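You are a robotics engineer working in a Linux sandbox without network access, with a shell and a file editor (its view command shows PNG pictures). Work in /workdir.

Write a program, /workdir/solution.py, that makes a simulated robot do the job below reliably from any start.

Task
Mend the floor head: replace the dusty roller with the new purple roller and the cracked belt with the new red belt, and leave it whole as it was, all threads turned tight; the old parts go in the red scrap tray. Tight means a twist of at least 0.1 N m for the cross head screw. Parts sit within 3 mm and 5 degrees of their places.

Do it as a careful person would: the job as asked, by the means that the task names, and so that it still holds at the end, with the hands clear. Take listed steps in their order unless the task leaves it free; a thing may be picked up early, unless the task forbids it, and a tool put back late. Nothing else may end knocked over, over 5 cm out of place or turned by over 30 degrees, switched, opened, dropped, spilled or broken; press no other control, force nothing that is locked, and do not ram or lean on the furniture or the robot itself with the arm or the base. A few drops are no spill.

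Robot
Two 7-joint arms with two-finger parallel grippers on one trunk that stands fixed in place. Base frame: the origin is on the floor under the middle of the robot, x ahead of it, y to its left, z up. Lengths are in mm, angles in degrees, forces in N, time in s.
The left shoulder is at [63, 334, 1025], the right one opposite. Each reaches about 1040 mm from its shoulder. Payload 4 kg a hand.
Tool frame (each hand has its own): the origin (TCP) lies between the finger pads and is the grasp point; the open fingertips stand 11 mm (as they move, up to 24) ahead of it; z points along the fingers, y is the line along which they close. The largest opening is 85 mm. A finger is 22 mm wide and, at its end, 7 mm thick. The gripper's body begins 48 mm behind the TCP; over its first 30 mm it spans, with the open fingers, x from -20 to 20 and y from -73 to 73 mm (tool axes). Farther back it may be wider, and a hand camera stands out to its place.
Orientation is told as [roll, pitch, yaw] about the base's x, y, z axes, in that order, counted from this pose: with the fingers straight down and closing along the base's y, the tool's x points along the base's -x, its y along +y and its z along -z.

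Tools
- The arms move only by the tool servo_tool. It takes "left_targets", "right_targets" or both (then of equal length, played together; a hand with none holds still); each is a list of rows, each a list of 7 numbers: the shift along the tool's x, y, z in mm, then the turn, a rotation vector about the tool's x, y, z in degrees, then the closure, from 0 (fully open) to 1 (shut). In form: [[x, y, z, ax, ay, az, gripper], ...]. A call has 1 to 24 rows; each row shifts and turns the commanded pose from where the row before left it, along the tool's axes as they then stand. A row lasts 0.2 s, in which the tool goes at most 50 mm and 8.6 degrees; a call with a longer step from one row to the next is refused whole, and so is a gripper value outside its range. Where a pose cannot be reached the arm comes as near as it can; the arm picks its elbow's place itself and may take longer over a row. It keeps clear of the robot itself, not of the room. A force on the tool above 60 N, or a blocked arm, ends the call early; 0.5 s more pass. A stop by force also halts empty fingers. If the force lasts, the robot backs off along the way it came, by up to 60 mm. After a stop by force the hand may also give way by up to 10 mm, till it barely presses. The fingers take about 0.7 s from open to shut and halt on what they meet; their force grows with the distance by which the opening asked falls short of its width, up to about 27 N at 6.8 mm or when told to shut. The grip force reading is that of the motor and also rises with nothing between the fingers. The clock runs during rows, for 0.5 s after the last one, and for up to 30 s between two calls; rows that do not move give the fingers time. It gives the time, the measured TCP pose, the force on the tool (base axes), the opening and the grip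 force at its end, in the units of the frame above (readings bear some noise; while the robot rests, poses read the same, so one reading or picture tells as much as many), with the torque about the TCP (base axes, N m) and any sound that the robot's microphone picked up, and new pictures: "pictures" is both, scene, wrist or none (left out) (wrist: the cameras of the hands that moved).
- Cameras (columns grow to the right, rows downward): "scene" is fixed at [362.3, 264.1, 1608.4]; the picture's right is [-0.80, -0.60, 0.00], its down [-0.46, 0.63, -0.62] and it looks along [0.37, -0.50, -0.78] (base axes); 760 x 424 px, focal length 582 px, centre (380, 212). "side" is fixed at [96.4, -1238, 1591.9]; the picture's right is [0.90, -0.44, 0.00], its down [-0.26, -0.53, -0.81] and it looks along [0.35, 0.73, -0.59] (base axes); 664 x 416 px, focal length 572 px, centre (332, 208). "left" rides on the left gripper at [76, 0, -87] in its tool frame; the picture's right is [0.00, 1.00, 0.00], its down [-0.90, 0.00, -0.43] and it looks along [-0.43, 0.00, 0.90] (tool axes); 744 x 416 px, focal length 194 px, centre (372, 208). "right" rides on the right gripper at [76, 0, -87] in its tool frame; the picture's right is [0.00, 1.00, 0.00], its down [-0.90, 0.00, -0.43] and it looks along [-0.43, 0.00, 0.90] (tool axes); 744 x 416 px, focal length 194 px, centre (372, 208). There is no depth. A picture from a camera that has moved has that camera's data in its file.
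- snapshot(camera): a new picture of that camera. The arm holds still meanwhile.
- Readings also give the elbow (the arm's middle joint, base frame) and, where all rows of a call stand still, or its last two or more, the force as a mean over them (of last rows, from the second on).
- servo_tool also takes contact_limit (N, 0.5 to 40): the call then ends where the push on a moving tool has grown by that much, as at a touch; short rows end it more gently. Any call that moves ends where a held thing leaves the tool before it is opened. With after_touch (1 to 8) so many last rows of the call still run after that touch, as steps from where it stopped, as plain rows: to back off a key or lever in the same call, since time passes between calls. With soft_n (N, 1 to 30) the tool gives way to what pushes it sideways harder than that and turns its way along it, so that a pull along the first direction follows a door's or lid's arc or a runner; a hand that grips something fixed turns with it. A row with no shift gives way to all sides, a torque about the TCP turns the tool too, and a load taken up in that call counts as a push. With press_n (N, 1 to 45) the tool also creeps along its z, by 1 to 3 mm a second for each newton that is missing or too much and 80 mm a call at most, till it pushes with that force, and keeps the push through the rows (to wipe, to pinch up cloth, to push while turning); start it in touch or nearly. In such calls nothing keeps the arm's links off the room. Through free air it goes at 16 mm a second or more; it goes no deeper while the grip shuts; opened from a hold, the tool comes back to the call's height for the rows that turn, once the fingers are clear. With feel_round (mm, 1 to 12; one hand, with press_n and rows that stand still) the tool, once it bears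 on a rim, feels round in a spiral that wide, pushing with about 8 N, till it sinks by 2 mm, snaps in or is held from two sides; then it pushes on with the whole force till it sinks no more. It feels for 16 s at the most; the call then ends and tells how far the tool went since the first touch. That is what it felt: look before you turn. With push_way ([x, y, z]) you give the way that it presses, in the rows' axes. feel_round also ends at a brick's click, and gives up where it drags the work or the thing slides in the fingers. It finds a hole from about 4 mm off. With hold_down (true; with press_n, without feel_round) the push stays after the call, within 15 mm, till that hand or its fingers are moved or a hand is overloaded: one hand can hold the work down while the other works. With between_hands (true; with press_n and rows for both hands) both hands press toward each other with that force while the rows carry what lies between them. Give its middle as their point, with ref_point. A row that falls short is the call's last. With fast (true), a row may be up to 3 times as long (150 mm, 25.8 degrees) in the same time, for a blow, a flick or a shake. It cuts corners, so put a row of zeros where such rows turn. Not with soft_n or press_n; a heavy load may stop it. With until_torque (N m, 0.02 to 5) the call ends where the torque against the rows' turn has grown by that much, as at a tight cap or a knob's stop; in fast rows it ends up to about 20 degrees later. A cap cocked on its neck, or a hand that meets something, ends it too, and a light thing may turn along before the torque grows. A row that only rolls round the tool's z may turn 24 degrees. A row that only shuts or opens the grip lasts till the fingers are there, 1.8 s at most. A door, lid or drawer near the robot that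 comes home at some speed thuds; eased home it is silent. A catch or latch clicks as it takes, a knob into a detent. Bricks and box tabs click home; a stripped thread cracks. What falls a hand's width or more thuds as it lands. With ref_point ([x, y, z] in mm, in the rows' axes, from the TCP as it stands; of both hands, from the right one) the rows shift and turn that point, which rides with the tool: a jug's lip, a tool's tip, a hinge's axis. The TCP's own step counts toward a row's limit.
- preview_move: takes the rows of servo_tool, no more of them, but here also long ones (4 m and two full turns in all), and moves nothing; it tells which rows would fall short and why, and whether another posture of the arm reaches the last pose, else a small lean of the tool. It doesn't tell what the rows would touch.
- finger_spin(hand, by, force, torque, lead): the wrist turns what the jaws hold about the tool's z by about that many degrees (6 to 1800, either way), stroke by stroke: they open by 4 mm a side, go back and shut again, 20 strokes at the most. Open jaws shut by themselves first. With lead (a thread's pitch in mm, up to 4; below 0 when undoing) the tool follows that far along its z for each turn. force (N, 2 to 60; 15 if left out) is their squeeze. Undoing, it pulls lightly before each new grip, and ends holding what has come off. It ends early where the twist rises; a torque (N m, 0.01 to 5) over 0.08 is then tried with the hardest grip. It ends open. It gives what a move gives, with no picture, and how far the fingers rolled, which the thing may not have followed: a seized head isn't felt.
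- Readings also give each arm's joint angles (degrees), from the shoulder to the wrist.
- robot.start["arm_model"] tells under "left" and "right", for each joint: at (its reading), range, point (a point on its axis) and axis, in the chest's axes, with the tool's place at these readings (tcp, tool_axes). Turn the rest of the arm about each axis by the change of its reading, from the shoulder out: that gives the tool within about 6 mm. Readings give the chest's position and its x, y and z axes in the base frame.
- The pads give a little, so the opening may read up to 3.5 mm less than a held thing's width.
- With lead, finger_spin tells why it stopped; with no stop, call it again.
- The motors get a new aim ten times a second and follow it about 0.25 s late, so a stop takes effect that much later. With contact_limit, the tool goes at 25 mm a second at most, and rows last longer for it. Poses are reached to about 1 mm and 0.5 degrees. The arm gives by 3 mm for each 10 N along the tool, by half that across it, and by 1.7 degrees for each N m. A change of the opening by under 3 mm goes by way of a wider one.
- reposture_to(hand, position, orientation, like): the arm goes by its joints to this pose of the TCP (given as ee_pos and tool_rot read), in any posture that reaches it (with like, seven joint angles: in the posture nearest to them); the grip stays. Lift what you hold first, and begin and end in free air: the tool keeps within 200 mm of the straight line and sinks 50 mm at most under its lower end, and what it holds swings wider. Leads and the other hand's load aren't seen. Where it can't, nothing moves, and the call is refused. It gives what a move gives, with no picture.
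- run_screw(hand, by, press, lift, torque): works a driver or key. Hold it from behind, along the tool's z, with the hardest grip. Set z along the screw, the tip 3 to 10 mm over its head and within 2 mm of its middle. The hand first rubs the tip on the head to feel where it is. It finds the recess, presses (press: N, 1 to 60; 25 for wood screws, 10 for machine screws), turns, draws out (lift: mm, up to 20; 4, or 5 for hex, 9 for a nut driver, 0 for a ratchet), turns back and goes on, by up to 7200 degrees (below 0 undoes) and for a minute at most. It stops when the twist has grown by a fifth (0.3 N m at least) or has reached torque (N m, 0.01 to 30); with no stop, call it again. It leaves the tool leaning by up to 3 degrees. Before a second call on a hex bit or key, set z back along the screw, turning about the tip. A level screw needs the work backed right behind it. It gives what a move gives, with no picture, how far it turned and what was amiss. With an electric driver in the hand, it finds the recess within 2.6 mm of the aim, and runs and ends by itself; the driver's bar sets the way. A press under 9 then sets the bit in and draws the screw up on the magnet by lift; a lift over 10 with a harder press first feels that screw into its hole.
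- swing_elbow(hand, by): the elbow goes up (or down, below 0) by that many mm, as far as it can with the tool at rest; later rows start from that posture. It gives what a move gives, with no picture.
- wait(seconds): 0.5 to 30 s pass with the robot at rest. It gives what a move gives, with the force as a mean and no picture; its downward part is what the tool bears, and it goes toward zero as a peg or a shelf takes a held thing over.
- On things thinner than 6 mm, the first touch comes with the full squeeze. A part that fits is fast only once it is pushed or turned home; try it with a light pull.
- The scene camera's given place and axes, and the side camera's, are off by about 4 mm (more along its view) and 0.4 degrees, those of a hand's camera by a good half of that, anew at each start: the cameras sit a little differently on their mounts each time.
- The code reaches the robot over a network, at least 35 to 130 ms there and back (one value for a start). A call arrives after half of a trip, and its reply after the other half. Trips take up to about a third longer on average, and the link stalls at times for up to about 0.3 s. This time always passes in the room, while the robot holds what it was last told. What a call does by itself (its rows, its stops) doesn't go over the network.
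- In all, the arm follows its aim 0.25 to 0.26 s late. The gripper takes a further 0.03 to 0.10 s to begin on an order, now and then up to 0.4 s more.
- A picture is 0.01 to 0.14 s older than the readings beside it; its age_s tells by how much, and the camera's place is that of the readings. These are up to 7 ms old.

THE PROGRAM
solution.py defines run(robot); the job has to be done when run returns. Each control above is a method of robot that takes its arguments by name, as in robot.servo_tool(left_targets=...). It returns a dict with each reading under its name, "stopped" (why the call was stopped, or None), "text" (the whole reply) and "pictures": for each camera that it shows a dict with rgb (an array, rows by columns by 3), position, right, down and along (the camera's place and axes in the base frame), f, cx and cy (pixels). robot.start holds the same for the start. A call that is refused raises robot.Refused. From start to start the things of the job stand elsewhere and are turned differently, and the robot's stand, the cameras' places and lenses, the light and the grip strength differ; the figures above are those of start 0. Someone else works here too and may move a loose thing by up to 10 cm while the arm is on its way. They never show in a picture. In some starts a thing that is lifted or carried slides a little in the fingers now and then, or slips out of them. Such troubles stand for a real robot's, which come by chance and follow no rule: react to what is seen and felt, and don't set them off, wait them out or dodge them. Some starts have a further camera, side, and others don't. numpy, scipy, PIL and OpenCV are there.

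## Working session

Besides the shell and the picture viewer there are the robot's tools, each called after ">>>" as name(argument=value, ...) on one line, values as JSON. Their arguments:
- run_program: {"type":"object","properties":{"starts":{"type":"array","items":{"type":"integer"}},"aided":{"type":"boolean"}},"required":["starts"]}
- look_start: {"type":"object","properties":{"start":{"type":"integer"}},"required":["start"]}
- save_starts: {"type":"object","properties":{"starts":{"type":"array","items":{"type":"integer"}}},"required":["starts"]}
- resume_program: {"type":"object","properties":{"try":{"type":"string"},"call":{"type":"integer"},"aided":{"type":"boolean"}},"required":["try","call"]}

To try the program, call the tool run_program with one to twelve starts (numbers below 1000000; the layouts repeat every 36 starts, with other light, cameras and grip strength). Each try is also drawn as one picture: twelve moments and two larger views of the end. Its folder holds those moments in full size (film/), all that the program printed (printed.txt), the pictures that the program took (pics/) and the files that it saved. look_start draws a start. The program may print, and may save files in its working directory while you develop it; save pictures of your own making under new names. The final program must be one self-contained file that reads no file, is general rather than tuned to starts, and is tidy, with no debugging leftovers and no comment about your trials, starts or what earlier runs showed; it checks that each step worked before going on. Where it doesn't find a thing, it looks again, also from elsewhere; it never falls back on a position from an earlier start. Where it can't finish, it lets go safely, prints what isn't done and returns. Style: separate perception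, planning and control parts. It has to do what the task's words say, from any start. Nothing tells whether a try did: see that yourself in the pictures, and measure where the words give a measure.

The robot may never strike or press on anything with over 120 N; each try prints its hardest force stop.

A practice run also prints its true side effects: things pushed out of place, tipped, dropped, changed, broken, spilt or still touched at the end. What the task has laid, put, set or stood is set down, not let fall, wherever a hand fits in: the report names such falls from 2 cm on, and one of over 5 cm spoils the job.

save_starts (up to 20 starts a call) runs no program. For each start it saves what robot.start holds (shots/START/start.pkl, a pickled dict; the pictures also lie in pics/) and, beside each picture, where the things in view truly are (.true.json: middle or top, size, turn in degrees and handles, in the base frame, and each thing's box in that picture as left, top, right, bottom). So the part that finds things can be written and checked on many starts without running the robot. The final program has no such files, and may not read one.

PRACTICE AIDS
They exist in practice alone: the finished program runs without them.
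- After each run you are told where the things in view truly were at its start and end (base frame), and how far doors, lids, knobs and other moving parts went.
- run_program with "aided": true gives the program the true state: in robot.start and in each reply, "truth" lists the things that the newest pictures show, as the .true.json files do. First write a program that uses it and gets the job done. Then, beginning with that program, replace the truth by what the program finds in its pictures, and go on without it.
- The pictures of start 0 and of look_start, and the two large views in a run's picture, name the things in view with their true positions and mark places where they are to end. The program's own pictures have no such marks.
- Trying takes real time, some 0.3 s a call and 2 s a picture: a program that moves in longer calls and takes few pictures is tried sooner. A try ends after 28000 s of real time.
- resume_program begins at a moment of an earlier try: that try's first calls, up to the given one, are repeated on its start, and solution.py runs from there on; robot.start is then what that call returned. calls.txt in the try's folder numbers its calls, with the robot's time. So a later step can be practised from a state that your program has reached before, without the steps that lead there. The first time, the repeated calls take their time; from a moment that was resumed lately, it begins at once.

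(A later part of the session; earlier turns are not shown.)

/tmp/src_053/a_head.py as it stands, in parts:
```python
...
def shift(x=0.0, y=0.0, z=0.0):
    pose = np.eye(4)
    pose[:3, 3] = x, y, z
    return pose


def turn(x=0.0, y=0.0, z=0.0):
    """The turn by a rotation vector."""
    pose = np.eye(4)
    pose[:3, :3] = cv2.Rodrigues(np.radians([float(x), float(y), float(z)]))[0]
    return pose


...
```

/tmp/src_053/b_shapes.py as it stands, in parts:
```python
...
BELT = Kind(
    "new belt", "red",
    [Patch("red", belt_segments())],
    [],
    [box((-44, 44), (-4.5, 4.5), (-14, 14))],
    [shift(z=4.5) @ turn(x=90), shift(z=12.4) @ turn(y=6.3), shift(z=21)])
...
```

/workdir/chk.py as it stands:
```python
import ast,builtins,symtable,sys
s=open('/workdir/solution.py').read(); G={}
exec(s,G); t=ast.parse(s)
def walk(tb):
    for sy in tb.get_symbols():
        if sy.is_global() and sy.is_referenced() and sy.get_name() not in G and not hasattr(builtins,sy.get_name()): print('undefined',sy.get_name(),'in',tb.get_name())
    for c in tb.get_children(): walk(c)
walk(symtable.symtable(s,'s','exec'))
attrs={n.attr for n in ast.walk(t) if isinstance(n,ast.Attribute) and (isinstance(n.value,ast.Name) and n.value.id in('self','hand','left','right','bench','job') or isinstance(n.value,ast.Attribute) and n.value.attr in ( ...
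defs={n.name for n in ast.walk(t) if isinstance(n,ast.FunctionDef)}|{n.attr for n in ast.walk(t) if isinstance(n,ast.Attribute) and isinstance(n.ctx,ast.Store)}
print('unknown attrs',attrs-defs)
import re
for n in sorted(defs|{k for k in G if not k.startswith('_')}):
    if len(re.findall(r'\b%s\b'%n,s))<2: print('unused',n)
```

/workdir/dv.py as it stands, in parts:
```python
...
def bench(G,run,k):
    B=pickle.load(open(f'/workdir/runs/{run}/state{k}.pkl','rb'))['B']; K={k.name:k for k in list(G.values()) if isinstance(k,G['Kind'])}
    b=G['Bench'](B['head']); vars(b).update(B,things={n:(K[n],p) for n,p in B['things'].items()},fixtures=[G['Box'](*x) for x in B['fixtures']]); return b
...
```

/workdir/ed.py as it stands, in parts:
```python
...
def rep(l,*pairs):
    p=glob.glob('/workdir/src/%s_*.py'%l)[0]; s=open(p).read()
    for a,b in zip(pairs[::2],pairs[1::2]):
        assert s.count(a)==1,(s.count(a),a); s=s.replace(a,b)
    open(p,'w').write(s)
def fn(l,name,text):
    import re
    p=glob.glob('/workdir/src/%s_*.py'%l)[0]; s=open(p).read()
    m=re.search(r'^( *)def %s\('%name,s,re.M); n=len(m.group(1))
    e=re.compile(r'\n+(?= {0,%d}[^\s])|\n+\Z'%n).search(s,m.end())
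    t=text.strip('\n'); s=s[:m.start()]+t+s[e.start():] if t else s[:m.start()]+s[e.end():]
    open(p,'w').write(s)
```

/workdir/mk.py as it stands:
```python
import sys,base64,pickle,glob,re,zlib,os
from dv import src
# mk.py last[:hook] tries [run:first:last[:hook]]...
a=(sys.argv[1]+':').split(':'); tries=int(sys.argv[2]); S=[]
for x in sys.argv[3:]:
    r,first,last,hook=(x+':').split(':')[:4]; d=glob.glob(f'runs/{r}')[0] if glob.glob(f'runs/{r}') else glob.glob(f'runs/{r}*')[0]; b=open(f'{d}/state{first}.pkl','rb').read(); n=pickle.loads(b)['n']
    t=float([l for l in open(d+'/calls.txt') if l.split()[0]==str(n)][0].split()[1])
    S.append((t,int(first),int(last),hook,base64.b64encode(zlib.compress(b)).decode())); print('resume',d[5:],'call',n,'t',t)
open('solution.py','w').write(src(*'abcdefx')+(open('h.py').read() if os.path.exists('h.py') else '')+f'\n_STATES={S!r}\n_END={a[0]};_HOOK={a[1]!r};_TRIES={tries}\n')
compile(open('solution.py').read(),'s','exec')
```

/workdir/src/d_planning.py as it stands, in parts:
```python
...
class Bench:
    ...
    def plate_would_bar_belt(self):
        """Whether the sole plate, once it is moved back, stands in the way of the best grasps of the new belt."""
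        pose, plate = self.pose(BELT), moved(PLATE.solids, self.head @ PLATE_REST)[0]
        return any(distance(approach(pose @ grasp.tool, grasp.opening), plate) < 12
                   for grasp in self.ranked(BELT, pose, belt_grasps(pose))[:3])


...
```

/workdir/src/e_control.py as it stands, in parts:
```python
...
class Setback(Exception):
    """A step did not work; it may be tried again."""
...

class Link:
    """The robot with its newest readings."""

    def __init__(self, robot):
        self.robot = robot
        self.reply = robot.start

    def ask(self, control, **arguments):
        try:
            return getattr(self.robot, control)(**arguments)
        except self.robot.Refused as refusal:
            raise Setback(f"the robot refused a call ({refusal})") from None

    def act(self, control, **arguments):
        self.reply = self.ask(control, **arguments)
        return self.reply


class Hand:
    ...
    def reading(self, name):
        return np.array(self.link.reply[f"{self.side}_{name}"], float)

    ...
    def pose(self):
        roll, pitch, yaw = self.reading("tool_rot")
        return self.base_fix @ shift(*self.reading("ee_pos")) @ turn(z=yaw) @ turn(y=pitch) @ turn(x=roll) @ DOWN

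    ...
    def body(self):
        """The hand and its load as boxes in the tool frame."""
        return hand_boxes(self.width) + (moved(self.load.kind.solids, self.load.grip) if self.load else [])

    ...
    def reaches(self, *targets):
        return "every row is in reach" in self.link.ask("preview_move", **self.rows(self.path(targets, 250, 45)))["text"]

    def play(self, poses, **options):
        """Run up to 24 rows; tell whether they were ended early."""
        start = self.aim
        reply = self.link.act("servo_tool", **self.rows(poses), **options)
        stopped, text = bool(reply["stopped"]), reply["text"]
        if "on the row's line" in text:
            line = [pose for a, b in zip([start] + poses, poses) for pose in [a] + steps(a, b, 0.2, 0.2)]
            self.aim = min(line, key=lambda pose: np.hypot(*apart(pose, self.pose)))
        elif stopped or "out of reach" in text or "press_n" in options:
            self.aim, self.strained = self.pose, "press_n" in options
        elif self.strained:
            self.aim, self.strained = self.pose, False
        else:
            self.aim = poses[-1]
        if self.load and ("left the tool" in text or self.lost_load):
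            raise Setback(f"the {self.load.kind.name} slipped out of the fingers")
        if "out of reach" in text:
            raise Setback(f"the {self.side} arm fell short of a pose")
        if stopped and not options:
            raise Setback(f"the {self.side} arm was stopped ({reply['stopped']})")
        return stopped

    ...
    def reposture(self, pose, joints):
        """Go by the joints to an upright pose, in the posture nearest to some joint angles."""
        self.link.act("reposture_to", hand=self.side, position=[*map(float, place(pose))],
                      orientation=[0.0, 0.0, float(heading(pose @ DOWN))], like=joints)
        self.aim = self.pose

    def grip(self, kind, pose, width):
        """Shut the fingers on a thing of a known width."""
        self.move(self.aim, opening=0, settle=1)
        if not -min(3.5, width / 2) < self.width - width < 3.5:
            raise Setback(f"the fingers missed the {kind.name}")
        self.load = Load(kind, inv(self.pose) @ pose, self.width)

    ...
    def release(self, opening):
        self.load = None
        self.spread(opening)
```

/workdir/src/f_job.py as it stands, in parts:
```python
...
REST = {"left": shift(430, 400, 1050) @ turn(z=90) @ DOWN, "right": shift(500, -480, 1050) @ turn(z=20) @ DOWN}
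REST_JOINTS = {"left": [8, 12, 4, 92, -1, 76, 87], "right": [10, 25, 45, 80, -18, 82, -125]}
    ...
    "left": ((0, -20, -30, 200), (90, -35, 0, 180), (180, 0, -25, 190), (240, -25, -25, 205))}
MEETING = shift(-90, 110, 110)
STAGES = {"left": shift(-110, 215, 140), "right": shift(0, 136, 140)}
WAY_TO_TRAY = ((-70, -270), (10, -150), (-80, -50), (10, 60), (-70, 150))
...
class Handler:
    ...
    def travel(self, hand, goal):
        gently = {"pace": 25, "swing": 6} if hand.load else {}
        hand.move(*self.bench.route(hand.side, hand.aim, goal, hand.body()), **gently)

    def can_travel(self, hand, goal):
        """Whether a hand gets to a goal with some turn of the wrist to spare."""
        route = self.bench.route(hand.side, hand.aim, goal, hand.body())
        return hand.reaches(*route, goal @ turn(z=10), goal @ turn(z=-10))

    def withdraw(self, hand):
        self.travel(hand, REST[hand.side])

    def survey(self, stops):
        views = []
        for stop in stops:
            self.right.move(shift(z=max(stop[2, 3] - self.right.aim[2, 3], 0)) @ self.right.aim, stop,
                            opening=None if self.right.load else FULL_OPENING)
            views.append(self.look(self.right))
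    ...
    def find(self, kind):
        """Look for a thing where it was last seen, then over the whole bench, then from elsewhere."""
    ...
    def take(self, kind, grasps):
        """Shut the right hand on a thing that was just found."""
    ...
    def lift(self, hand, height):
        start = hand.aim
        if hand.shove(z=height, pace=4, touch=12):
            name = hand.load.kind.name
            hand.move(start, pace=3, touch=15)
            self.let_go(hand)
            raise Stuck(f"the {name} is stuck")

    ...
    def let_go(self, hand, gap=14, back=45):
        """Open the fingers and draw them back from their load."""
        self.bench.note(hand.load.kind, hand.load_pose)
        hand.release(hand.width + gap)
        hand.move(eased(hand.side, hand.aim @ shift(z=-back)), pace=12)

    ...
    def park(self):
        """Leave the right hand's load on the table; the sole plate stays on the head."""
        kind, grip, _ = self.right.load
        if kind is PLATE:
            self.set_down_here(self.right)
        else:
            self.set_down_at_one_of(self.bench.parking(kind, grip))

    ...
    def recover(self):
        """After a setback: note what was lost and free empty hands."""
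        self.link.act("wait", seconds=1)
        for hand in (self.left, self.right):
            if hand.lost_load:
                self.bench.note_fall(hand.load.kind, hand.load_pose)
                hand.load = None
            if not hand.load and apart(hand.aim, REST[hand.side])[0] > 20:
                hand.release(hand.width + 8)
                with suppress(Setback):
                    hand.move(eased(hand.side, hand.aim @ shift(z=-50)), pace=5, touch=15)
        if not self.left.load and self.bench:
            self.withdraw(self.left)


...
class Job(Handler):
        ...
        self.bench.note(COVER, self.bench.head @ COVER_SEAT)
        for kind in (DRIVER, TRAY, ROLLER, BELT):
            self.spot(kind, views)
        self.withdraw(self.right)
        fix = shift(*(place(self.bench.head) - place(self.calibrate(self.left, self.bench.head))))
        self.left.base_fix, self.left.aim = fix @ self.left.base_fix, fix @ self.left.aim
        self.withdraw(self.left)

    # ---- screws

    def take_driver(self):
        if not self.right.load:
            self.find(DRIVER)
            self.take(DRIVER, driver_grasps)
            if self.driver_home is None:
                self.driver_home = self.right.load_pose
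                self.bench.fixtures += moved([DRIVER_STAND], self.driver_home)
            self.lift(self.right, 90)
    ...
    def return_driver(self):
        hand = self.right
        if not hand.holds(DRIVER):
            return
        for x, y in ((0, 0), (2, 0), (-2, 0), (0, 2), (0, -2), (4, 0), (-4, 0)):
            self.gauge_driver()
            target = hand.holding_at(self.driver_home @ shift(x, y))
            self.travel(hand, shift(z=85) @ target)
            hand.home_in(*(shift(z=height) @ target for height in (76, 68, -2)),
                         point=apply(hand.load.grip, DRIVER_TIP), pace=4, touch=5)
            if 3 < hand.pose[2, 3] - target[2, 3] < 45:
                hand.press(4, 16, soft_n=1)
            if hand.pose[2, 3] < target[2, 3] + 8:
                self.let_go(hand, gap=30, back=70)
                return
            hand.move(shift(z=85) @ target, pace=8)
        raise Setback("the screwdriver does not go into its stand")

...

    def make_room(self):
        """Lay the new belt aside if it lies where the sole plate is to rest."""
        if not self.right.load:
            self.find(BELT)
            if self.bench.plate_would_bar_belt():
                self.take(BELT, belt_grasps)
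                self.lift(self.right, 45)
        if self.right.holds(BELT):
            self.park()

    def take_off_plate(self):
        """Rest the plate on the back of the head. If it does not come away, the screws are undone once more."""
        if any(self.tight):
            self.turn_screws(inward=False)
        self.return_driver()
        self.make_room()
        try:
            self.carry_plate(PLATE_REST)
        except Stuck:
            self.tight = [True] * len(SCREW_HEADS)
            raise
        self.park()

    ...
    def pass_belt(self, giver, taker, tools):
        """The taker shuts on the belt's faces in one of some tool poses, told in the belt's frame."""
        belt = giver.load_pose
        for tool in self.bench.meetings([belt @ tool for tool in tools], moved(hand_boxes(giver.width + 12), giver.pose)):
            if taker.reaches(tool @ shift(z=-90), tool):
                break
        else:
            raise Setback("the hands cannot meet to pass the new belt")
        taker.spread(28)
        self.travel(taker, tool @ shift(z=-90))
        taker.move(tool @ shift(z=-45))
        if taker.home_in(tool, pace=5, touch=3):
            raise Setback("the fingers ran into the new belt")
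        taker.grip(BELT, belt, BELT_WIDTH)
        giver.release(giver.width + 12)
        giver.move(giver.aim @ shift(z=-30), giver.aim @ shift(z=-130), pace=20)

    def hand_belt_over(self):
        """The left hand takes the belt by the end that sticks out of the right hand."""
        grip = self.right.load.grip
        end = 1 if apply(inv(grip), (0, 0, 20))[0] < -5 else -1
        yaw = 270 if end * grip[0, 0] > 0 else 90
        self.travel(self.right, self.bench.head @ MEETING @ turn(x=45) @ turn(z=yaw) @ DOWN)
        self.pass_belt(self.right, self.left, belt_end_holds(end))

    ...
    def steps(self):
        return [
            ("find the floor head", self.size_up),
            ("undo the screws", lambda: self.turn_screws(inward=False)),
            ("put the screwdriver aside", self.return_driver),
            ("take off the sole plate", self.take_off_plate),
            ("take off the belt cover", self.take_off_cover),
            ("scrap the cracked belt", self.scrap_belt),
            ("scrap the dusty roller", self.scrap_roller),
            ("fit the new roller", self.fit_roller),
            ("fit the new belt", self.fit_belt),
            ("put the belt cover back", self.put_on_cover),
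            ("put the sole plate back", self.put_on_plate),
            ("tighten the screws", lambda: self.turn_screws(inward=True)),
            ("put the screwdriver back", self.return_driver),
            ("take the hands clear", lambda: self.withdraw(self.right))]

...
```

```bash
cd /workdir && python - <<'E'
from ed import *
rep('e','''class Link:
''','''class FellShort(Setback):
    """An arm has not got to a pose."""


class Link:
''','''raise Setback(f"the {self.side} arm fell short of a pose")''','''raise FellShort(f"the {self.side} arm fell short of a pose")''')
fn('f','withdraw','''
    def withdraw(self, hand):
        """Take a hand to its rest, and its arm back into the usual posture if the wrist has flipped over."""
        with suppress(FellShort):
            self.travel(hand, REST[hand.side])
        if np.abs(hand.reading("joint angles") - REST_JOINTS[hand.side]).max() > 70:
            hand.reposture(REST[hand.side], REST_JOINTS[hand.side])
''')
rep('f',"MEETING = shift(-90, 110, 110)","MEETING = shift(-50, 180, 110)",'shift(-110, 215, 140)','shift(-70, 235, 140)',
"""                hand.release(hand.width + 8)
                with""","""                hand.release(hand.width + 8 * (hand.closure == 1))
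                with""",
"""                self.let_go(hand, gap=30, back=70)
""","""                self.let_go(hand, gap=30, back=70)
                self.withdraw(hand)
""",
"""        self.return_driver()
        self.make_room()
""","""        self.return_driver()
""",
"""            ("undo the screws", ""","""            ("make room behind it", self.make_room),
            ("undo the screws", """,
"""            ("put the screwdriver aside", self.return_driver),
""","",
"""        yaw = 270 if end * grip[0, 0] > 0 else 90
""","""        yaw = (270 if end * grip[0, 0] > 0 else 90) - 35 * self.right.pinching
""",
"""            if taker.reaches(tool @ shift(z=-90), tool):
""","""            if self.can_travel(taker, tool @ shift(z=-90), tool):
""")
fn('f','can_travel','''
    def can_travel(self, hand, goal, *further):
        """Whether a hand gets to a goal and on through further poses, with some turn of the wrist to spare."""
        route = [*self.bench.route(hand.side, hand.aim, goal, hand.body()), *further]
        return hand.reaches(*route, route[-1] @ turn(z=10), route[-1] @ turn(z=-10))
''')
fn('f','make_room','')
rep('f','''    # ---- screws
''','''    def make_room(self):
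        """Lay the new belt aside if it lies where the sole plate is to rest."""
        if not self.right.load:
            self.find(BELT)
            if not self.bench.plate_would_bar_belt():
                return
            self.take(BELT, belt_grasps)
            self.lift(self.right, 45)
        self.park()

    # ---- screws
''')
E
python mk.py 14 4; python chk.py | grep -v "in top"; grep -n "def steps" -A18 src/f_job.py | tail -17 | cut -c1-60
```

```text
unknown attrs set()
717-            ("find the floor head", self.size_up),
718-            ("make room behind it", self.make_room),
719-            ("undo the screws", lambda: self.turn_screws
720-            ("take off the sole plate", self.take_off_pl
721-            ("take off the belt cover", self.take_off_co
722-            ("scrap the cracked belt", self.scrap_belt),
723-            ("scrap the dusty roller", self.scrap_roller
724-            ("fit the new roller", self.fit_roller),
725-            ("fit the new belt", self.fit_belt),
726-            ("put the belt cover back", self.put_on_cove
727-            ("put the sole plate back", self.put_on_plat
728-            ("tighten the screws", lambda: self.turn_scr
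729-            ("put the screwdriver back", self.return_dri
730-            ("take the hands clear", lambda: self.withdr
731-
732-    # ---- setbacks
733-
```

>>> run_program(starts=[52,56,40,44,47,48,50,51,53,54,55,61], aided=true)

```text
start 52: the program ran to its end; ended at 212 s after 95 calls; force stops 0; side effects: none; picture: runs/056_start52/film.png
truly, at the start (base frame, mm): purple roller middle [552.0, -248.0, 743.0], turned -90.0 degrees; red belt middle [827.0, -327.0, 724.0], turned 52.0 degrees; yellow belt cover middle [685.0, -146.0, 767.0], turned -90.0 degrees; grey sole plate middle [685.0, -263.0, 786.0], turned -90.0 degrees; cross head screw middle [693.0, -188.0, 781.0], turned -90.0 degrees; cross head screw middle [741.0, -205.0, 781.0], turned -90.0 degrees; dusty roller middle [647.0, -253.0, 760.0], turned -90.0 degrees; scrap top [658.0, -570.0, 724.0], turned -90.0 degrees; red scrap tray middle [658.0, -570.0, 732.0], turned -90.0 degrees; yellow bristle strip middle [610.0, -725.0, 785.0], turned -90.0 degrees; electric cross screwdriver middle [829.0, -460.0, 879.0], turned -90.0 degrees; green bristle strip middle [660.0, -725.0, 785.0], turned -90.0 degrees; way bar (green end pushed in: it drives in; red: o middle [834.0, -460.0, 828.0], slid to -5.0 (shut -5.0, open 5.0)
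truly, at the end (base frame, mm): purple roller middle [552.0, -248.0, 743.0], turned -90.0 degrees; red belt middle [827.0, -327.0, 724.0], turned 52.0 degrees; yellow belt cover middle [685.0, -146.0, 767.0], turned -90.0 degrees; grey sole plate middle [685.0, -263.0, 786.0], turned -90.0 degrees; cross head screw middle [693.0, -188.0, 781.0], turned -90.0 degrees; cross head screw middle [693.0, -354.0, 781.0], turned -90.0 degrees; cross head screw middle [741.0, -205.0, 781.0], turned -90.0 degrees; cross head screw middle [741.0, -340.0, 781.0], turned -90.0 degrees; dusty roller middle [647.0, -253.0, 760.0], turned -90.0 degrees; scrap top [658.0, -570.0, 724.0], turned -90.0 degrees; electric cross screwdriver shaft middle [828.0, -460.0, 775.0], turned to 0.0 degrees (shut 0.0, open 360.0); way bar (green end pushed in: it drives in; red: o middle [834.0, -460.0, 828.0], slid to -5.0 (shut -5.0, open 5.0); electric cross screwdriver middle [829.0, -460.0, 879.0], turned -90.0 degrees; leaflet middle [929.0, -140.0, 868.0], turned -90.0 degrees; red scrap tray middle [658.0, -570.0, 732.0], turned -90.0 degrees; blue mailer right inner wall middle [560.0, 381.0, 721.0], turned to 0.0 degrees (shut 90.0, open 0.0)
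truly, parts that move: way bar (green end pushed in: it drives in; red: o slides from -5 (shut) to 5 (open) mm: -5 at the start, -5 to -5 on the way, -5 at the end; blue mailer right front ear turns from 90 (shut) to 0 (open) degrees: -0 at the start, -0 to -0 on the way, -0 at the end; blue mailer right wall top turns from 90 (shut) to 0 (open) degrees: 0 at the start, 0 to 0 on the way, 0 at the end; blue mailer right inner wall turns from 90 (shut) to 0 (open) degrees: 0 at the start, 0 to 0 on the way, 0 at the end; blue mailer right outer wall turns from 90 (shut) to 0 (open) degrees: -0 at the start, -0 to -0 on the way, -0 at the end; blue mailer front wall turns from 90 (shut) to 0 (open) degrees: 0 at the start, 0 to 0 on the way, 0 at the end; blue mailer right back ear turns from 90 (shut) to 0 (open) degrees: 0 at the start, 0 to 0 on the way, 0 at the end; electric cross screwdriver shaft turns from 0 (shut) to 360 (open) degrees: 0 at the start, 0 to 0 on the way, 0 at the end
FAILED ['1:thing is in the way of the new', '1:thing is in the way of the new']

start 56: the program ran to its end; ended at 324 s after 168 calls; force stops 0; side effects: none; picture: runs/056_start56/film.png
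truly, at the start (base frame, mm): purple roller middle [604.0, -30.0, 738.0], turned -28.0 degrees; red belt middle [539.0, -486.0, 724.0], turned 148.0 degrees; yellow belt cover middle [685.0, -146.0, 767.0], turned -90.0 degrees; grey sole plate middle [685.0, -263.0, 786.0], turned -90.0 degrees; dusty roller middle [647.0, -253.0, 760.0], turned -90.0 degrees; scrap top [658.0, -570.0, 724.0], turned -90.0 degrees; electric cross screwdriver middle [829.0, -460.0, 879.0], turned -90.0 degrees; red scrap tray middle [658.0, -570.0, 732.0], turned -90.0 degrees; address label middle [713.0, 250.0, 795.0], turned -90.0 degrees; yellow bristle strip middle [610.0, -725.0, 785.0], turned -90.0 degrees; way bar (green end pushed in: it drives in; red: o middle [834.0, -460.0, 828.0], slid to -5.0 (shut -5.0, open 5.0); green bristle strip middle [660.0, -725.0, 785.0], turned -90.0 degrees; label feeder middle [761.0, 250.0, 757.0], turned -90.0 degrees; green bristle strip middle [710.0, -725.0, 785.0], turned -90.0 degrees
truly, at the end (base frame, mm): purple roller middle [642.0, 46.0, 739.0], turned -27.0 degrees; red belt middle [539.0, -486.0, 724.0], turned 148.0 degrees; yellow belt cover middle [690.0, -97.0, 746.0], turned 90.0 degrees; grey sole plate middle [751.0, -282.0, 792.0], turned -90.0 degrees; cross head screw middle [759.0, -207.0, 787.0], turned -117.0 degrees; cross head screw middle [758.0, -372.0, 787.0], turned 171.0 degrees; cross head screw middle [806.0, -223.0, 788.0], turned -137.0 degrees; cross head screw middle [807.0, -358.0, 788.0], turned -59.0 degrees; dusty roller middle [647.0, -253.0, 760.0], turned -90.0 degrees; cracked belt middle [676.0, -149.0, 760.0], turned -90.0 degrees; scrap top [658.0, -570.0, 724.0], turned -90.0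 degrees; leaflet middle [907.0, -135.0, 868.0], turned -90.0 degrees; blue mailer right front ear middle [477.0, 461.0, 721.0], turned to -0.0 degrees (shut 90.0, open 0.0); address label middle [713.0, 250.0, 795.0], turned -90.0 degrees; label feeder middle [761.0, 250.0, 757.0], turned -90.0 degrees; blue mailer right wall top middle [560.0, 415.0, 721.0], turned to 0.0 degrees (shut 90.0, open 0.0)
truly, parts that move: way bar (green end pushed in: it drives in; red: o slides from -5 (shut) to 5 (open) mm: -5 at the start, -5 to -5 on the way, -5 at the end; blue mailer right front ear turns from 90 (shut) to 0 (open) degrees: -0 at the start, -0 to -0 on the way, -0 at the end; blue mailer right wall top turns from 90 (shut) to 0 (open) degrees: 0 at the start, 0 to 0 on the way, 0 at the end; blue mailer right inner wall turns from 90 (shut) to 0 (open) degrees: 0 at the start, 0 to 0 on the way, 0 at the end; blue mailer right outer wall turns from 90 (shut) to 0 (open) degrees: -0 at the start, -0 to -0 on the way, -0 at the end; blue mailer front wall turns from 90 (shut) to 0 (open) degrees: 0 at the start, 0 to 0 on the way, 0 at the end; blue mailer right back ear turns from 90 (shut) to 0 (open) degrees: 0 at the start, 0 to 0 on the way, 0 at the end; electric cross screwdriver shaft turns from 0 (shut) to 360 (open) degrees: 0 at the start, 0 to 11490.7 on the way, 11490.7 at the end
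FAILED ['4:belt cover is out of reach', '4:belt cover is out of reach']

start 40: the program ran to its end; ended at 898 s after 458 calls; force stops 0; side effects: none; picture: runs/056_start40/film.png
truly, at the start (base frame, mm): purple roller middle [552.0, -248.0, 743.0], turned -90.0 degrees; red belt middle [544.0, -407.0, 733.0], turned 82.0 degrees; yellow belt cover middle [685.0, -146.0, 767.0], turned -90.0 degrees; grey sole plate middle [685.0, -263.0, 786.0], turned -90.0 degrees; cross head screw middle [693.0, -188.0, 781.0], turned -90.0 degrees; cross head screw middle [741.0, -205.0, 781.0], turned -90.0 degrees; dusty roller middle [647.0, -253.0, 760.0], turned -90.0 degrees; scrap top [658.0, -570.0, 724.0], turned -90.0 degrees; red scrap tray middle [658.0, -570.0, 732.0], turned -90.0 degrees; electric cross screwdriver middle [829.0, -460.0, 879.0], turned -90.0 degrees; yellow bristle strip middle [610.0, -725.0, 785.0], turned -90.0 degrees; green bristle strip middle [660.0, -725.0, 785.0], turned -90.0 degrees; way bar (green end pushed in: it drives in; red: o middle [834.0, -460.0, 828.0], slid to -5.0 (shut -5.0, open 5.0); green bristle strip middle [710.0, -725.0, 785.0], turned -90.0 degrees; electric cross screwdriver shaft middle [828.0, -460.0, 775.0], turned to 0.0 degrees (shut 0.0, open 360.0); yellow bristle strip middle [760.0, -725.0, 785.0], turned -90.0 degrees
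truly, at the end (base frame, mm): purple roller middle [647.0, -253.0, 760.0], turned -90.0 degrees; red belt middle [676.0, -148.0, 760.0], turned -89.0 degrees; yellow belt cover middle [685.0, -146.0, 767.0], turned -90.0 degrees; grey sole plate middle [685.0, -264.0, 786.0], turned -90.0 degrees; cross head screw middle [693.0, -188.0, 781.0], turned 89.0 degrees; dusty roller middle [657.0, -597.0, 743.0], turned -180.0 degrees; cracked belt middle [658.0, -543.0, 737.0], turned -90.0 degrees; scrap top [659.0, -569.0, 724.0], turned -90.0 degrees; blue mailer right front ear middle [477.0, 461.0, 721.0], turned to -0.0 degrees (shut 90.0, open 0.0); blue mailer right wall top middle [560.0, 415.0, 721.0], turned to 0.0 degrees (shut 90.0, open 0.0); blue mailer right inner wall middle [560.0, 381.0, 721.0], turned to 0.0 degrees (shut 90.0, open 0.0); blue mailer right outer wall middle [560.0, 450.0, 721.0], turned to -0.0 degrees (shut 90.0, open 0.0); electric cross screwdriver middle [830.0, -458.0, 879.0], turned -90.0 degrees; red scrap tray middle [659.0, -569.0, 732.0], turned -90.0 degrees; yellow bristle strip middle [610.0, -725.0, 785.0], turned -90.0 degrees; blue mailer front wall middle [475.0, 580.0, 721.0], turned to 0.0 degrees (shut 90.0, open 0.0)
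truly, parts that move: way bar (green end pushed in: it drives in; red: o slides from -5 (shut) to 5 (open) mm: -5 at the start, -5 to 5 on the way, 5 at the end; electric cross screwdriver shaft turns from 0 (shut) to 360 (open) degrees: 0 at the start, 0 to 11677.1 on the way, 4630.5 at the end; blue mailer right front ear turns from 90 (shut) to 0 (open) degrees: -0 at the start, -0 to -0 on the way, -0 at the end; blue mailer right wall top turns from 90 (shut) to 0 (open) degrees: 0 at the start, 0 to 0 on the way, 0 at the end; blue mailer right inner wall turns from 90 (shut) to 0 (open) degrees: 0 at the start, 0 to 0 on the way, 0 at the end; blue mailer right outer wall turns from 90 (shut) to 0 (open) degrees: -0 at the start, -0 to -0 on the way, -0 at the end; blue mailer front wall turns from 90 (shut) to 0 (open) degrees: 0 at the start, 0 to 0 on the way, 0 at the end; blue mailer right back ear turns from 90 (shut) to 0 (open) degrees: 0 at the start, 0 to 0 on the way, 0 at the end
ok 0

start 44: the program ran to its end; ended at 876 s after 443 calls; force stops 0; side effects: none; picture: runs/056_start44/film.png
truly, at the start (base frame, mm): purple roller middle [552.0, -248.0, 743.0], turned -90.0 degrees; red belt middle [499.0, -424.0, 724.0], turned -29.0 degrees; yellow belt cover middle [685.0, -146.0, 767.0], turned -90.0 degrees; grey sole plate middle [685.0, -263.0, 786.0], turned -90.0 degrees; cross head screw middle [741.0, -205.0, 781.0], turned -90.0 degrees; dusty roller middle [647.0, -253.0, 760.0], turned -90.0 degrees; scrap top [658.0, -570.0, 724.0], turned -90.0 degrees; red scrap tray middle [658.0, -570.0, 732.0], turned -90.0 degrees; electric cross screwdriver middle [829.0, -460.0, 879.0], turned -90.0 degrees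; yellow bristle strip middle [610.0, -725.0, 785.0], turned -90.0 degrees; green bristle strip middle [660.0, -725.0, 785.0], turned -90.0 degrees; way bar (green end pushed in: it drives in; red: o middle [834.0, -460.0, 828.0], slid to -5.0 (shut -5.0, open 5.0); green bristle strip middle [710.0, -725.0, 785.0], turned -90.0 degrees; electric cross screwdriver shaft middle [828.0, -460.0, 775.0], turned to 0.0 degrees (shut 0.0, open 360.0); yellow bristle strip middle [760.0, -725.0, 785.0], turned -90.0 degrees
truly, at the end (base frame, mm): purple roller middle [647.0, -253.0, 760.0], turned -90.0 degrees; red belt middle [676.0, -149.0, 760.0], turned 91.0 degrees; yellow belt cover middle [685.0, -146.0, 767.0], turned -90.0 degrees; grey sole plate middle [685.0, -263.0, 786.0], turned -90.0 degrees; cross head screw middle [693.0, -188.0, 781.0], turned -66.0 degrees; cross head screw middle [741.0, -205.0, 781.0], turned -28.0 degrees; dusty roller middle [659.0, -593.0, 742.0], turned -179.0 degrees; cracked belt middle [659.0, -545.0, 737.0], turned -90.0 degrees; scrap top [658.0, -570.0, 724.0], turned -90.0 degrees; blue mailer right front ear middle [477.0, 461.0, 721.0], turned to -0.0 degrees (shut 90.0, open 0.0); blue mailer right wall top middle [560.0, 415.0, 721.0], turned to 0.0 degrees (shut 90.0, open 0.0); blue mailer right inner wall middle [560.0, 381.0, 721.0], turned to 0.0 degrees (shut 90.0, open 0.0); blue mailer right outer wall middle [560.0, 450.0, 721.0], turned to -0.0 degrees (shut 90.0, open 0.0); electric cross screwdriver middle [830.0, -459.0, 879.0], turned -90.0 degrees; red scrap tray middle [658.0, -570.0, 732.0], turned -90.0 degrees; yellow bristle strip middle [610.0, -725.0, 785.0], turned -90.0 degrees
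truly, parts that move: way bar (green end pushed in: it drives in; red: o slides from -5 (shut) to 5 (open) mm: -5 at the start, -5 to 5 on the way, 5 at the end; electric cross screwdriver shaft turns from 0 (shut) to 360 (open) degrees: 0 at the start, 0 to 11520.9 on the way, 4522.9 at the end; blue mailer right front ear turns from 90 (shut) to 0 (open) degrees: -0 at the start, -0 to -0 on the way, -0 at the end; blue mailer right wall top turns from 90 (shut) to 0 (open) degrees: 0 at the start, 0 to 0 on the way, 0 at the end; blue mailer right inner wall turns from 90 (shut) to 0 (open) degrees: 0 at the start, 0 to 0 on the way, 0 at the end; blue mailer right outer wall turns from 90 (shut) to 0 (open) degrees: -0 at the start, -0 to -0 on the way, -0 at the end; blue mailer front wall turns from 90 (shut) to 0 (open) degrees: 0 at the start, 0 to 0 on the way, 0 at the end
ok 0

start 47: the program ran to its end; ended at 937 s after 471 calls; force stops 0; side effects: none; picture: runs/056_start47/film.png
truly, at the start (base frame, mm): purple roller middle [552.0, -248.0, 743.0], turned -90.0 degrees; red belt middle [503.0, -303.0, 724.0], turned -38.0 degrees; yellow belt cover middle [685.0, -146.0, 767.0], turned -90.0 degrees; grey sole plate middle [685.0, -263.0, 786.0], turned -90.0 degrees; cross head screw middle [693.0, -188.0, 781.0], turned -90.0 degrees; dusty roller middle [647.0, -253.0, 760.0], turned -90.0 degrees; scrap top [658.0, -570.0, 724.0], turned -90.0 degrees; yellow bristle strip middle [610.0, -725.0, 785.0], turned -90.0 degrees; red scrap tray middle [658.0, -570.0, 732.0], turned -90.0 degrees; green bristle strip middle [660.0, -725.0, 785.0], turned -90.0 degrees; electric cross screwdriver middle [829.0, -460.0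, 879.0], turned -90.0 degrees; green bristle strip middle [710.0, -725.0, 785.0], turned -90.0 degrees; way bar (green end pushed in: it drives in; red: o middle [834.0, -460.0, 828.0], slid to -5.0 (shut -5.0, open 5.0); yellow bristle strip middle [760.0, -725.0, 785.0], turned -90.0 degrees; electric cross screwdriver shaft middle [828.0, -460.0, 775.0], turned to 0.0 degrees (shut 0.0, open 360.0)
truly, at the end (base frame, mm): purple roller middle [647.0, -253.0, 760.0], turned -90.0 degrees; red belt middle [676.0, -148.0, 760.0], turned -89.0 degrees; yellow belt cover middle [685.0, -146.0, 767.0], turned -90.0 degrees; grey sole plate middle [685.0, -263.0, 786.0], turned -90.0 degrees; cross head screw middle [693.0, -188.0, 781.0], turned 13.0 degrees; dusty roller middle [660.0, -585.0, 742.0], turned 0.0 degrees; cracked belt middle [661.0, -542.0, 737.0], turned -90.0 degrees; scrap top [658.0, -571.0, 724.0], turned -90.0 degrees; blue mailer right front ear middle [477.0, 461.0, 721.0], turned to -0.0 degrees (shut 90.0, open 0.0); blue mailer right inner wall middle [560.0, 381.0, 721.0], turned to 0.0 degrees (shut 90.0, open 0.0); blue mailer right wall top middle [560.0, 415.0, 721.0], turned to 0.0 degrees (shut 90.0, open 0.0); blue mailer right outer wall middle [560.0, 450.0, 721.0], turned to -0.0 degrees (shut 90.0, open 0.0); electric cross screwdriver middle [827.0, -461.0, 879.0], turned -90.0 degrees; red scrap tray middle [658.0, -571.0, 732.0], turned -90.0 degrees; yellow bristle strip middle [610.0, -725.0, 785.0], turned -90.0 degrees; blue mailer front wall middle [475.0, 580.0, 721.0], turned to 0.0 degrees (shut 90.0, open 0.0)
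truly, parts that move: way bar (green end pushed in: it drives in; red: o slides from -5 (shut) to 5 (open) mm: -5 at the start, -5 to 5 on the way, 5 at the end; electric cross screwdriver shaft turns from 0 (shut) to 360 (open) degrees: 0 at the start, 0 to 12763.3 on the way, 4884.8 at the end; blue mailer right front ear turns from 90 (shut) to 0 (open) degrees: -0 at the start, -0 to -0 on the way, -0 at the end; blue mailer right wall top turns from 90 (shut) to 0 (open) degrees: 0 at the start, 0 to 0 on the way, 0 at the end; blue mailer right inner wall turns from 90 (shut) to 0 (open) degrees: 0 at the start, 0 to 0 on the way, 0 at the end; blue mailer right outer wall turns from 90 (shut) to 0 (open) degrees: -0 at the start, -0 to -0 on the way, -0 at the end; blue mailer front wall turns from 90 (shut) to 0 (open) degrees: 0 at the start, 0 to 0 on the way, 0 at the end
ok 0

start 48: the program ran to its end; ended at 833 s after 440 calls; force stops 0; side effects: none; picture: runs/056_start48/film.png
truly, at the start (base frame, mm): purple roller middle [552.0, -248.0, 743.0], turned -90.0 degrees; red belt middle [629.0, -394.0, 724.0], turned -94.0 degrees; yellow belt cover middle [685.0, -146.0, 767.0], turned -90.0 degrees; grey sole plate middle [685.0, -263.0, 786.0], turned -90.0 degrees; dusty roller middle [647.0, -253.0, 760.0], turned -90.0 degrees; scrap top [658.0, -570.0, 724.0], turned -90.0 degrees; electric cross screwdriver middle [829.0, -460.0, 879.0], turned -90.0 degrees; red scrap tray middle [658.0, -570.0, 732.0], turned -90.0 degrees; way bar (green end pushed in: it drives in; red: o middle [834.0, -460.0, 828.0], slid to -5.0 (shut -5.0, open 5.0); yellow bristle strip middle [610.0, -725.0, 785.0], turned -90.0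 degrees; green bristle strip middle [660.0, -725.0, 785.0], turned -90.0 degrees
truly, at the end (base frame, mm): purple roller middle [647.0, -253.0, 760.0], turned -90.0 degrees; red belt middle [676.0, -149.0, 760.0], turned 91.0 degrees; yellow belt cover middle [685.0, -146.0, 767.0], turned -90.0 degrees; grey sole plate middle [685.0, -263.0, 786.0], turned -90.0 degrees; cross head screw middle [693.0, -188.0, 781.0], turned -90.0 degrees; dusty roller middle [657.0, -587.0, 742.0], turned 0.0 degrees; cracked belt middle [659.0, -545.0, 737.0], turned -89.0 degrees; scrap top [658.0, -571.0, 724.0], turned -90.0 degrees; blue mailer right front ear middle [477.0, 461.0, 721.0], turned to -0.0 degrees (shut 90.0, open 0.0); blue mailer right wall top middle [560.0, 415.0, 721.0], turned to 0.0 degrees (shut 90.0, open 0.0); blue mailer right inner wall middle [560.0, 381.0, 721.0], turned to 0.0 degrees (shut 90.0, open 0.0); blue mailer right outer wall middle [560.0, 450.0, 721.0], turned to -0.0 degrees (shut 90.0, open 0.0); electric cross screwdriver middle [830.0, -459.0, 879.0], turned -89.0 degrees; red scrap tray middle [658.0, -571.0, 732.0], turned -90.0 degrees; yellow bristle strip middle [610.0, -725.0, 785.0], turned -90.0 degrees; blue mailer front wall middle [475.0, 580.0, 721.0], turned to 0.0 degrees (shut 90.0, open 0.0)
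truly, parts that move: way bar (green end pushed in: it drives in; red: o slides from -5 (shut) to 5 (open) mm: -5 at the start, -5 to 5 on the way, 5 at the end; blue mailer right front ear turns from 90 (shut) to 0 (open) degrees: -0 at the start, -0 to -0 on the way, -0 at the end; blue mailer right wall top turns from 90 (shut) to 0 (open) degrees: 0 at the start, 0 to 0 on the way, 0 at the end; blue mailer right inner wall turns from 90 (shut) to 0 (open) degrees: 0 at the start, 0 to 0 on the way, 0 at the end; blue mailer right outer wall turns from 90 (shut) to 0 (open) degrees: -0 at the start, -0 to -0 on the way, -0 at the end; blue mailer front wall turns from 90 (shut) to 0 (open) degrees: 0 at the start, 0 to 0 on the way, 0 at the end; blue mailer right back ear turns from 90 (shut) to 0 (open) degrees: 0 at the start, 0 to 0 on the way, 0 at the end; electric cross screwdriver shaft turns from 0 (shut) to 360 (open) degrees: 0 at the start, 0 to 11306.5 on the way, 3990.6 at the end
ok 0

start 50: the program ran to its end; ended at 893 s after 444 calls; force stops 0; side effects: none; picture: runs/056_start50/film.png
truly, at the start (base frame, mm): purple roller middle [552.0, -248.0, 743.0], turned -90.0 degrees; red belt middle [627.0, -402.0, 733.0], turned -84.0 degrees; yellow belt cover middle [685.0, -146.0, 767.0], turned -90.0 degrees; grey sole plate middle [685.0, -263.0, 786.0], turned -90.0 degrees; dusty roller middle [647.0, -253.0, 760.0], turned -90.0 degrees; scrap top [658.0, -570.0, 724.0], turned -90.0 degrees; electric cross screwdriver middle [829.0, -460.0, 879.0], turned -90.0 degrees; red scrap tray middle [658.0, -570.0, 732.0], turned -90.0 degrees; address label middle [713.0, 250.0, 795.0], turned -90.0 degrees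; yellow bristle strip middle [610.0, -725.0, 785.0], turned -90.0 degrees; way bar (green end pushed in: it drives in; red: o middle [834.0, -460.0, 828.0], slid to -5.0 (shut -5.0, open 5.0); leaflet middle [894.0, -168.0, 868.0], turned -87.0 degrees; green bristle strip middle [660.0, -725.0, 785.0], turned -90.0 degrees
truly, at the end (base frame, mm): purple roller middle [647.0, -253.0, 760.0], turned -90.0 degrees; red belt middle [676.0, -148.0, 760.0], turned -89.0 degrees; yellow belt cover middle [685.0, -146.0, 767.0], turned -90.0 degrees; grey sole plate middle [685.0, -263.0, 786.0], turned -90.0 degrees; cross head screw middle [693.0, -188.0, 781.0], turned -75.0 degrees; dusty roller middle [659.0, -588.0, 743.0], turned -180.0 degrees; cracked belt middle [657.0, -542.0, 737.0], turned -90.0 degrees; scrap top [659.0, -569.0, 724.0], turned -90.0 degrees; blue mailer right front ear middle [476.0, 461.0, 721.0], turned to -0.0 degrees (shut 90.0, open 0.0); blue mailer right wall top middle [560.0, 415.0, 721.0], turned to 0.0 degrees (shut 90.0, open 0.0); blue mailer right inner wall middle [560.0, 381.0, 721.0], turned to 0.0 degrees (shut 90.0, open 0.0); blue mailer right outer wall middle [560.0, 450.0, 721.0], turned to -0.0 degrees (shut 90.0, open 0.0); electric cross screwdriver middle [831.0, -459.0, 879.0], turned -90.0 degrees; red scrap tray middle [659.0, -569.0, 732.0], turned -90.0 degrees; blue mailer front wall middle [475.0, 580.0, 721.0], turned to 0.0 degrees (shut 90.0, open 0.0); yellow bristle strip middle [610.0, -725.0, 785.0], turned -90.0 degrees
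truly, parts that move: way bar (green end pushed in: it drives in; red: o slides from -5 (shut) to 5 (open) mm: -5 at the start, -5 to 5 on the way, 5 at the end; blue mailer right front ear turns from 90 (shut) to 0 (open) degrees: -0 at the start, -0 to -0 on the way, -0 at the end; blue mailer right wall top turns from 90 (shut) to 0 (open) degrees: 0 at the start, 0 to 0 on the way, 0 at the end; blue mailer right inner wall turns from 90 (shut) to 0 (open) degrees: 0 at the start, 0 to 0 on the way, 0 at the end; blue mailer right outer wall turns from 90 (shut) to 0 (open) degrees: -0 at the start, -0 to -0 on the way, -0 at the end; blue mailer front wall turns from 90 (shut) to 0 (open) degrees: 0 at the start, 0 to 0 on the way, 0 at the end; blue mailer right back ear turns from 90 (shut) to 0 (open) degrees: 0 at the start, 0 to 0 on the way, 0 at the end; electric cross screwdriver shaft turns from 0 (shut) to 360 (open) degrees: 0 at the start, 0 to 11949.2 on the way, 4915.2 at the end
ok 0

start 51: the program ran to its end; ended at 1038 s after 516 calls; force stops 0; side effects: none; picture: runs/056_start51/film.png
truly, at the start (base frame, mm): purple roller middle [717.0, -46.0, 738.0], turned -3.0 degrees; red belt middle [582.0, -404.0, 724.0], turned -30.0 degrees; yellow belt cover middle [685.0, -146.0, 767.0], turned -90.0 degrees; grey sole plate middle [685.0, -263.0, 786.0], turned -90.0 degrees; cross head screw middle [693.0, -188.0, 781.0], turned -90.0 degrees; cross head screw middle [741.0, -205.0, 781.0], turned -90.0 degrees; dusty roller middle [647.0, -253.0, 760.0], turned -90.0 degrees; scrap top [658.0, -570.0, 724.0], turned -90.0 degrees; electric cross screwdriver middle [829.0, -460.0, 879.0], turned -90.0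 degrees; red scrap tray middle [658.0, -570.0, 732.0], turned -90.0 degrees; yellow bristle strip middle [610.0, -725.0, 785.0], turned -90.0 degrees; way bar (green end pushed in: it drives in; red: o middle [834.0, -460.0, 828.0], slid to -5.0 (shut -5.0, open 5.0); green bristle strip middle [660.0, -725.0, 785.0], turned -90.0 degrees; address label middle [713.0, 250.0, 795.0], turned -90.0 degrees; green bristle strip middle [710.0, -725.0, 785.0], turned -90.0 degrees; electric cross screwdriver shaft middle [828.0, -460.0, 775.0], turned to 0.0 degrees (shut 0.0, open 360.0)
truly, at the end (base frame, mm): purple roller middle [647.0, -253.0, 760.0], turned -90.0 degrees; red belt middle [676.0, -149.0, 760.0], turned -90.0 degrees; yellow belt cover middle [685.0, -146.0, 767.0], turned -90.0 degrees; grey sole plate middle [685.0, -263.0, 786.0], turned -90.0 degrees; cross head screw middle [693.0, -188.0, 781.0], turned 67.0 degrees; cross head screw middle [741.0, -205.0, 781.0], turned -3.0 degrees; dusty roller middle [661.0, -584.0, 742.0], turned -179.0 degrees; cracked belt middle [659.0, -542.0, 737.0], turned -89.0 degrees; scrap top [658.0, -570.0, 724.0], turned -90.0 degrees; blue mailer right front ear middle [477.0, 461.0, 721.0], turned to -0.0 degrees (shut 90.0, open 0.0); blue mailer right wall top middle [560.0, 415.0, 721.0], turned to 0.0 degrees (shut 90.0, open 0.0); blue mailer right inner wall middle [560.0, 381.0, 721.0], turned to 0.0 degrees (shut 90.0, open 0.0); blue mailer right outer wall middle [560.0, 450.0, 721.0], turned to -0.0 degrees (shut 90.0, open 0.0); electric cross screwdriver middle [829.0, -459.0, 879.0], turned -90.0 degrees; red scrap tray middle [658.0, -570.0, 732.0], turned -90.0 degrees; yellow bristle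 strip middle [610.0, -725.0, 785.0], turned -90.0 degrees
truly, parts that move: way bar (green end pushed in: it drives in; red: o slides from -5 (shut) to 5 (open) mm: -5 at the start, -5 to 5 on the way, 5 at the end; electric cross screwdriver shaft turns from 0 (shut) to 360 (open) degrees: 0 at the start, 0 to 11564.5 on the way, 4330.1 at the end; blue mailer right front ear turns from 90 (shut) to 0 (open) degrees: -0 at the start, -0 to -0 on the way, -0 at the end; blue mailer right wall top turns from 90 (shut) to 0 (open) degrees: 0 at the start, 0 to 0 on the way, 0 at the end; blue mailer right inner wall turns from 90 (shut) to 0 (open) degrees: 0 at the start, 0 to 0 on the way, 0 at the end; blue mailer right outer wall turns from 90 (shut) to 0 (open) degrees: -0 at the start, -0 to -0 on the way, -0 at the end; blue mailer front wall turns from 90 (shut) to 0 (open) degrees: 0 at the start, 0 to 0 on the way, 0 at the end; blue mailer right back ear turns from 90 (shut) to 0 (open) degrees: 0 at the start, 0 to 0 on the way, 0 at the end
ok 3

start 53: the program ran to its end; ended at 609 s after 299 calls; force stops 0; side effects: none; picture: runs/056_start53/film.png
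truly, at the start (base frame, mm): purple roller middle [552.0, -248.0, 743.0], turned -90.0 degrees; red belt middle [593.0, -390.0, 724.0], turned -122.0 degrees; yellow belt cover middle [685.0, -146.0, 767.0], turned -90.0 degrees; grey sole plate middle [685.0, -263.0, 786.0], turned -90.0 degrees; cross head screw middle [693.0, -188.0, 781.0], turned -90.0 degrees; cross head screw middle [693.0, -354.0, 781.0], turned -90.0 degrees; cross head screw middle [741.0, -205.0, 781.0], turned -90.0 degrees; dusty roller middle [647.0, -253.0, 760.0], turned -90.0 degrees; scrap top [658.0, -570.0, 724.0], turned -90.0 degrees; red scrap tray middle [658.0, -570.0, 732.0], turned -90.0 degrees; electric cross screwdriver middle [829.0, -460.0, 879.0], turned -90.0 degrees; yellow bristle strip middle [610.0, -725.0, 785.0], turned -90.0 degrees
truly, at the end (base frame, mm): purple roller middle [647.0, -253.0, 760.0], turned -90.0 degrees; red belt middle [590.0, -397.0, 724.0], turned -148.0 degrees; yellow belt cover middle [644.0, -51.0, 747.0], turned -90.0 degrees; grey sole plate middle [750.0, -282.0, 792.0], turned -90.0 degrees; cross head screw middle [758.0, -206.0, 787.0], turned 17.0 degrees; cross head screw middle [758.0, -372.0, 787.0], turned -77.0 degrees; cross head screw middle [806.0, -223.0, 788.0], turned -128.0 degrees; cross head screw middle [806.0, -358.0, 788.0], turned 68.0 degrees; dusty roller middle [662.0, -593.0, 742.0], turned -179.0 degrees; cracked belt middle [662.0, -546.0, 737.0], turned -89.0 degrees; scrap top [658.0, -570.0, 724.0], turned -90.0 degrees; red scrap tray middle [658.0, -570.0, 732.0], turned -90.0 degrees; electric cross screwdriver shaft middle [828.0, -460.0, 775.0], turned to 11807.5 degrees (shut 0.0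, open 360.0); way bar (green end pushed in: it drives in; red: o middle [834.0, -461.0, 828.0], slid to -5.0 (shut -5.0, open 5.0); electric cross screwdriver middle [829.0, -462.0, 879.0], turned -90.0 degrees; yellow bristle strip middle [610.0, -725.0, 785.0], turned -90.0 degrees
truly, parts that move: blue mailer right front ear turns from 90 (shut) to 0 (open) degrees: -0 at the start, -0 to -0 on the way, -0 at the end; blue mailer right wall top turns from 90 (shut) to 0 (open) degrees: 0 at the start, 0 to 0 on the way, 0 at the end; blue mailer right inner wall turns from 90 (shut) to 0 (open) degrees: 0 at the start, 0 to 0 on the way, 0 at the end; blue mailer right outer wall turns from 90 (shut) to 0 (open) degrees: -0 at the start, -0 to -0 on the way, -0 at the end; blue mailer front wall turns from 90 (shut) to 0 (open) degrees: 0 at the start, 0 to 0 on the way, 0 at the end; blue mailer right back ear turns from 90 (shut) to 0 (open) degrees: 0 at the start, 0 to 0 on the way, 0 at the end; way bar (green end pushed in: it drives in; red: o slides from -5 (shut) to 5 (open) mm: -5 at the start, -5 to -5 on the way, -5 at the end; electric cross screwdriver shaft turns from 0 (shut) to 360 (open) degrees: 0 at the start, 0 to 11807.5 on the way, 11807.5 at the end
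FAILED ['8:new belt slipped out of the fi', '8:new belt slipped out of the fi']

start 54: the program ran to its end; ended at 905 s after 482 calls; force stops 0; side effects: none; picture: runs/056_start54/film.png
truly, at the start (base frame, mm): purple roller middle [552.0, -248.0, 743.0], turned -90.0 degrees; red belt middle [509.0, -340.0, 724.0], turned -124.0 degrees; yellow belt cover middle [685.0, -146.0, 767.0], turned -90.0 degrees; grey sole plate middle [685.0, -263.0, 786.0], turned -90.0 degrees; cross head screw middle [693.0, -188.0, 781.0], turned -90.0 degrees; cross head screw middle [693.0, -354.0, 781.0], turned -90.0 degrees; cross head screw middle [741.0, -205.0, 781.0], turned -90.0 degrees; cross head screw middle [741.0, -340.0, 781.0], turned -90.0 degrees; dusty roller middle [647.0, -253.0, 760.0], turned -90.0 degrees; scrap top [658.0, -570.0, 724.0], turned -90.0 degrees; yellow bristle strip middle [610.0, -725.0, 785.0], turned -90.0 degrees; green bristle strip middle [660.0, -725.0, 785.0], turned -90.0 degrees; red scrap tray middle [658.0, -570.0, 732.0], turned -90.0 degrees; green bristle strip middle [710.0, -725.0, 785.0], turned -90.0 degrees; electric cross screwdriver middle [829.0, -460.0, 879.0], turned -90.0 degrees; yellow bristle strip middle [760.0, -725.0, 785.0], turned -90.0 degrees
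truly, at the end (base frame, mm): purple roller middle [647.0, -253.0, 760.0], turned -90.0 degrees; red belt middle [676.0, -148.0, 760.0], turned 89.0 degrees; yellow belt cover middle [685.0, -146.0, 767.0], turned -90.0 degrees; grey sole plate middle [685.0, -264.0, 786.0], turned -90.0 degrees; cross head screw middle [693.0, -188.0, 781.0], turned 69.0 degrees; cross head screw middle [693.0, -354.0, 781.0], turned -8.0 degrees; cross head screw middle [741.0, -205.0, 781.0], turned -74.0 degrees; cross head screw middle [741.0, -340.0, 781.0], turned -33.0 degrees; dusty roller middle [657.0, -587.0, 743.0], turned -180.0 degrees; cracked belt middle [659.0, -540.0, 737.0], turned -90.0 degrees; scrap top [658.0, -569.0, 724.0], turned -90.0 degrees; blue mailer right front ear middle [477.0, 461.0, 721.0], turned to -0.0 degrees (shut 90.0, open 0.0); blue mailer right wall top middle [560.0, 415.0, 721.0], turned to 0.0 degrees (shut 90.0, open 0.0); blue mailer right inner wall middle [560.0, 381.0, 721.0], turned to 0.0 degrees (shut 90.0, open 0.0); blue mailer right outer wall middle [560.0, 450.0, 721.0], turned to -0.0 degrees (shut 90.0, open 0.0); electric cross screwdriver middle [829.0, -458.0, 879.0], turned -90.0 degrees
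truly, parts that move: blue mailer right front ear turns from 90 (shut) to 0 (open) degrees: -0 at the start, -0 to -0 on the way, -0 at the end; blue mailer right wall top turns from 90 (shut) to 0 (open) degrees: 0 at the start, 0 to 0 on the way, 0 at the end; blue mailer right inner wall turns from 90 (shut) to 0 (open) degrees: 0 at the start, 0 to 0 on the way, 0 at the end; blue mailer right outer wall turns from 90 (shut) to 0 (open) degrees: -0 at the start, -0 to -0 on the way, -0 at the end; way bar (green end pushed in: it drives in; red: o slides from -5 (shut) to 5 (open) mm: -5 at the start, -5 to 5 on the way, 5 at the end; electric cross screwdriver shaft turns from 0 (shut) to 360 (open) degrees: 0 at the start, 0 to 11457.3 on the way, 4251.9 at the end; blue mailer front wall turns from 90 (shut) to 0 (open) degrees: 0 at the start, 0 to 0 on the way, 0 at the end
ok 1

start 55: the program ran to its end; ended at 984 s after 489 calls; force stops 0; side effects: none; picture: runs/056_start55/film.png
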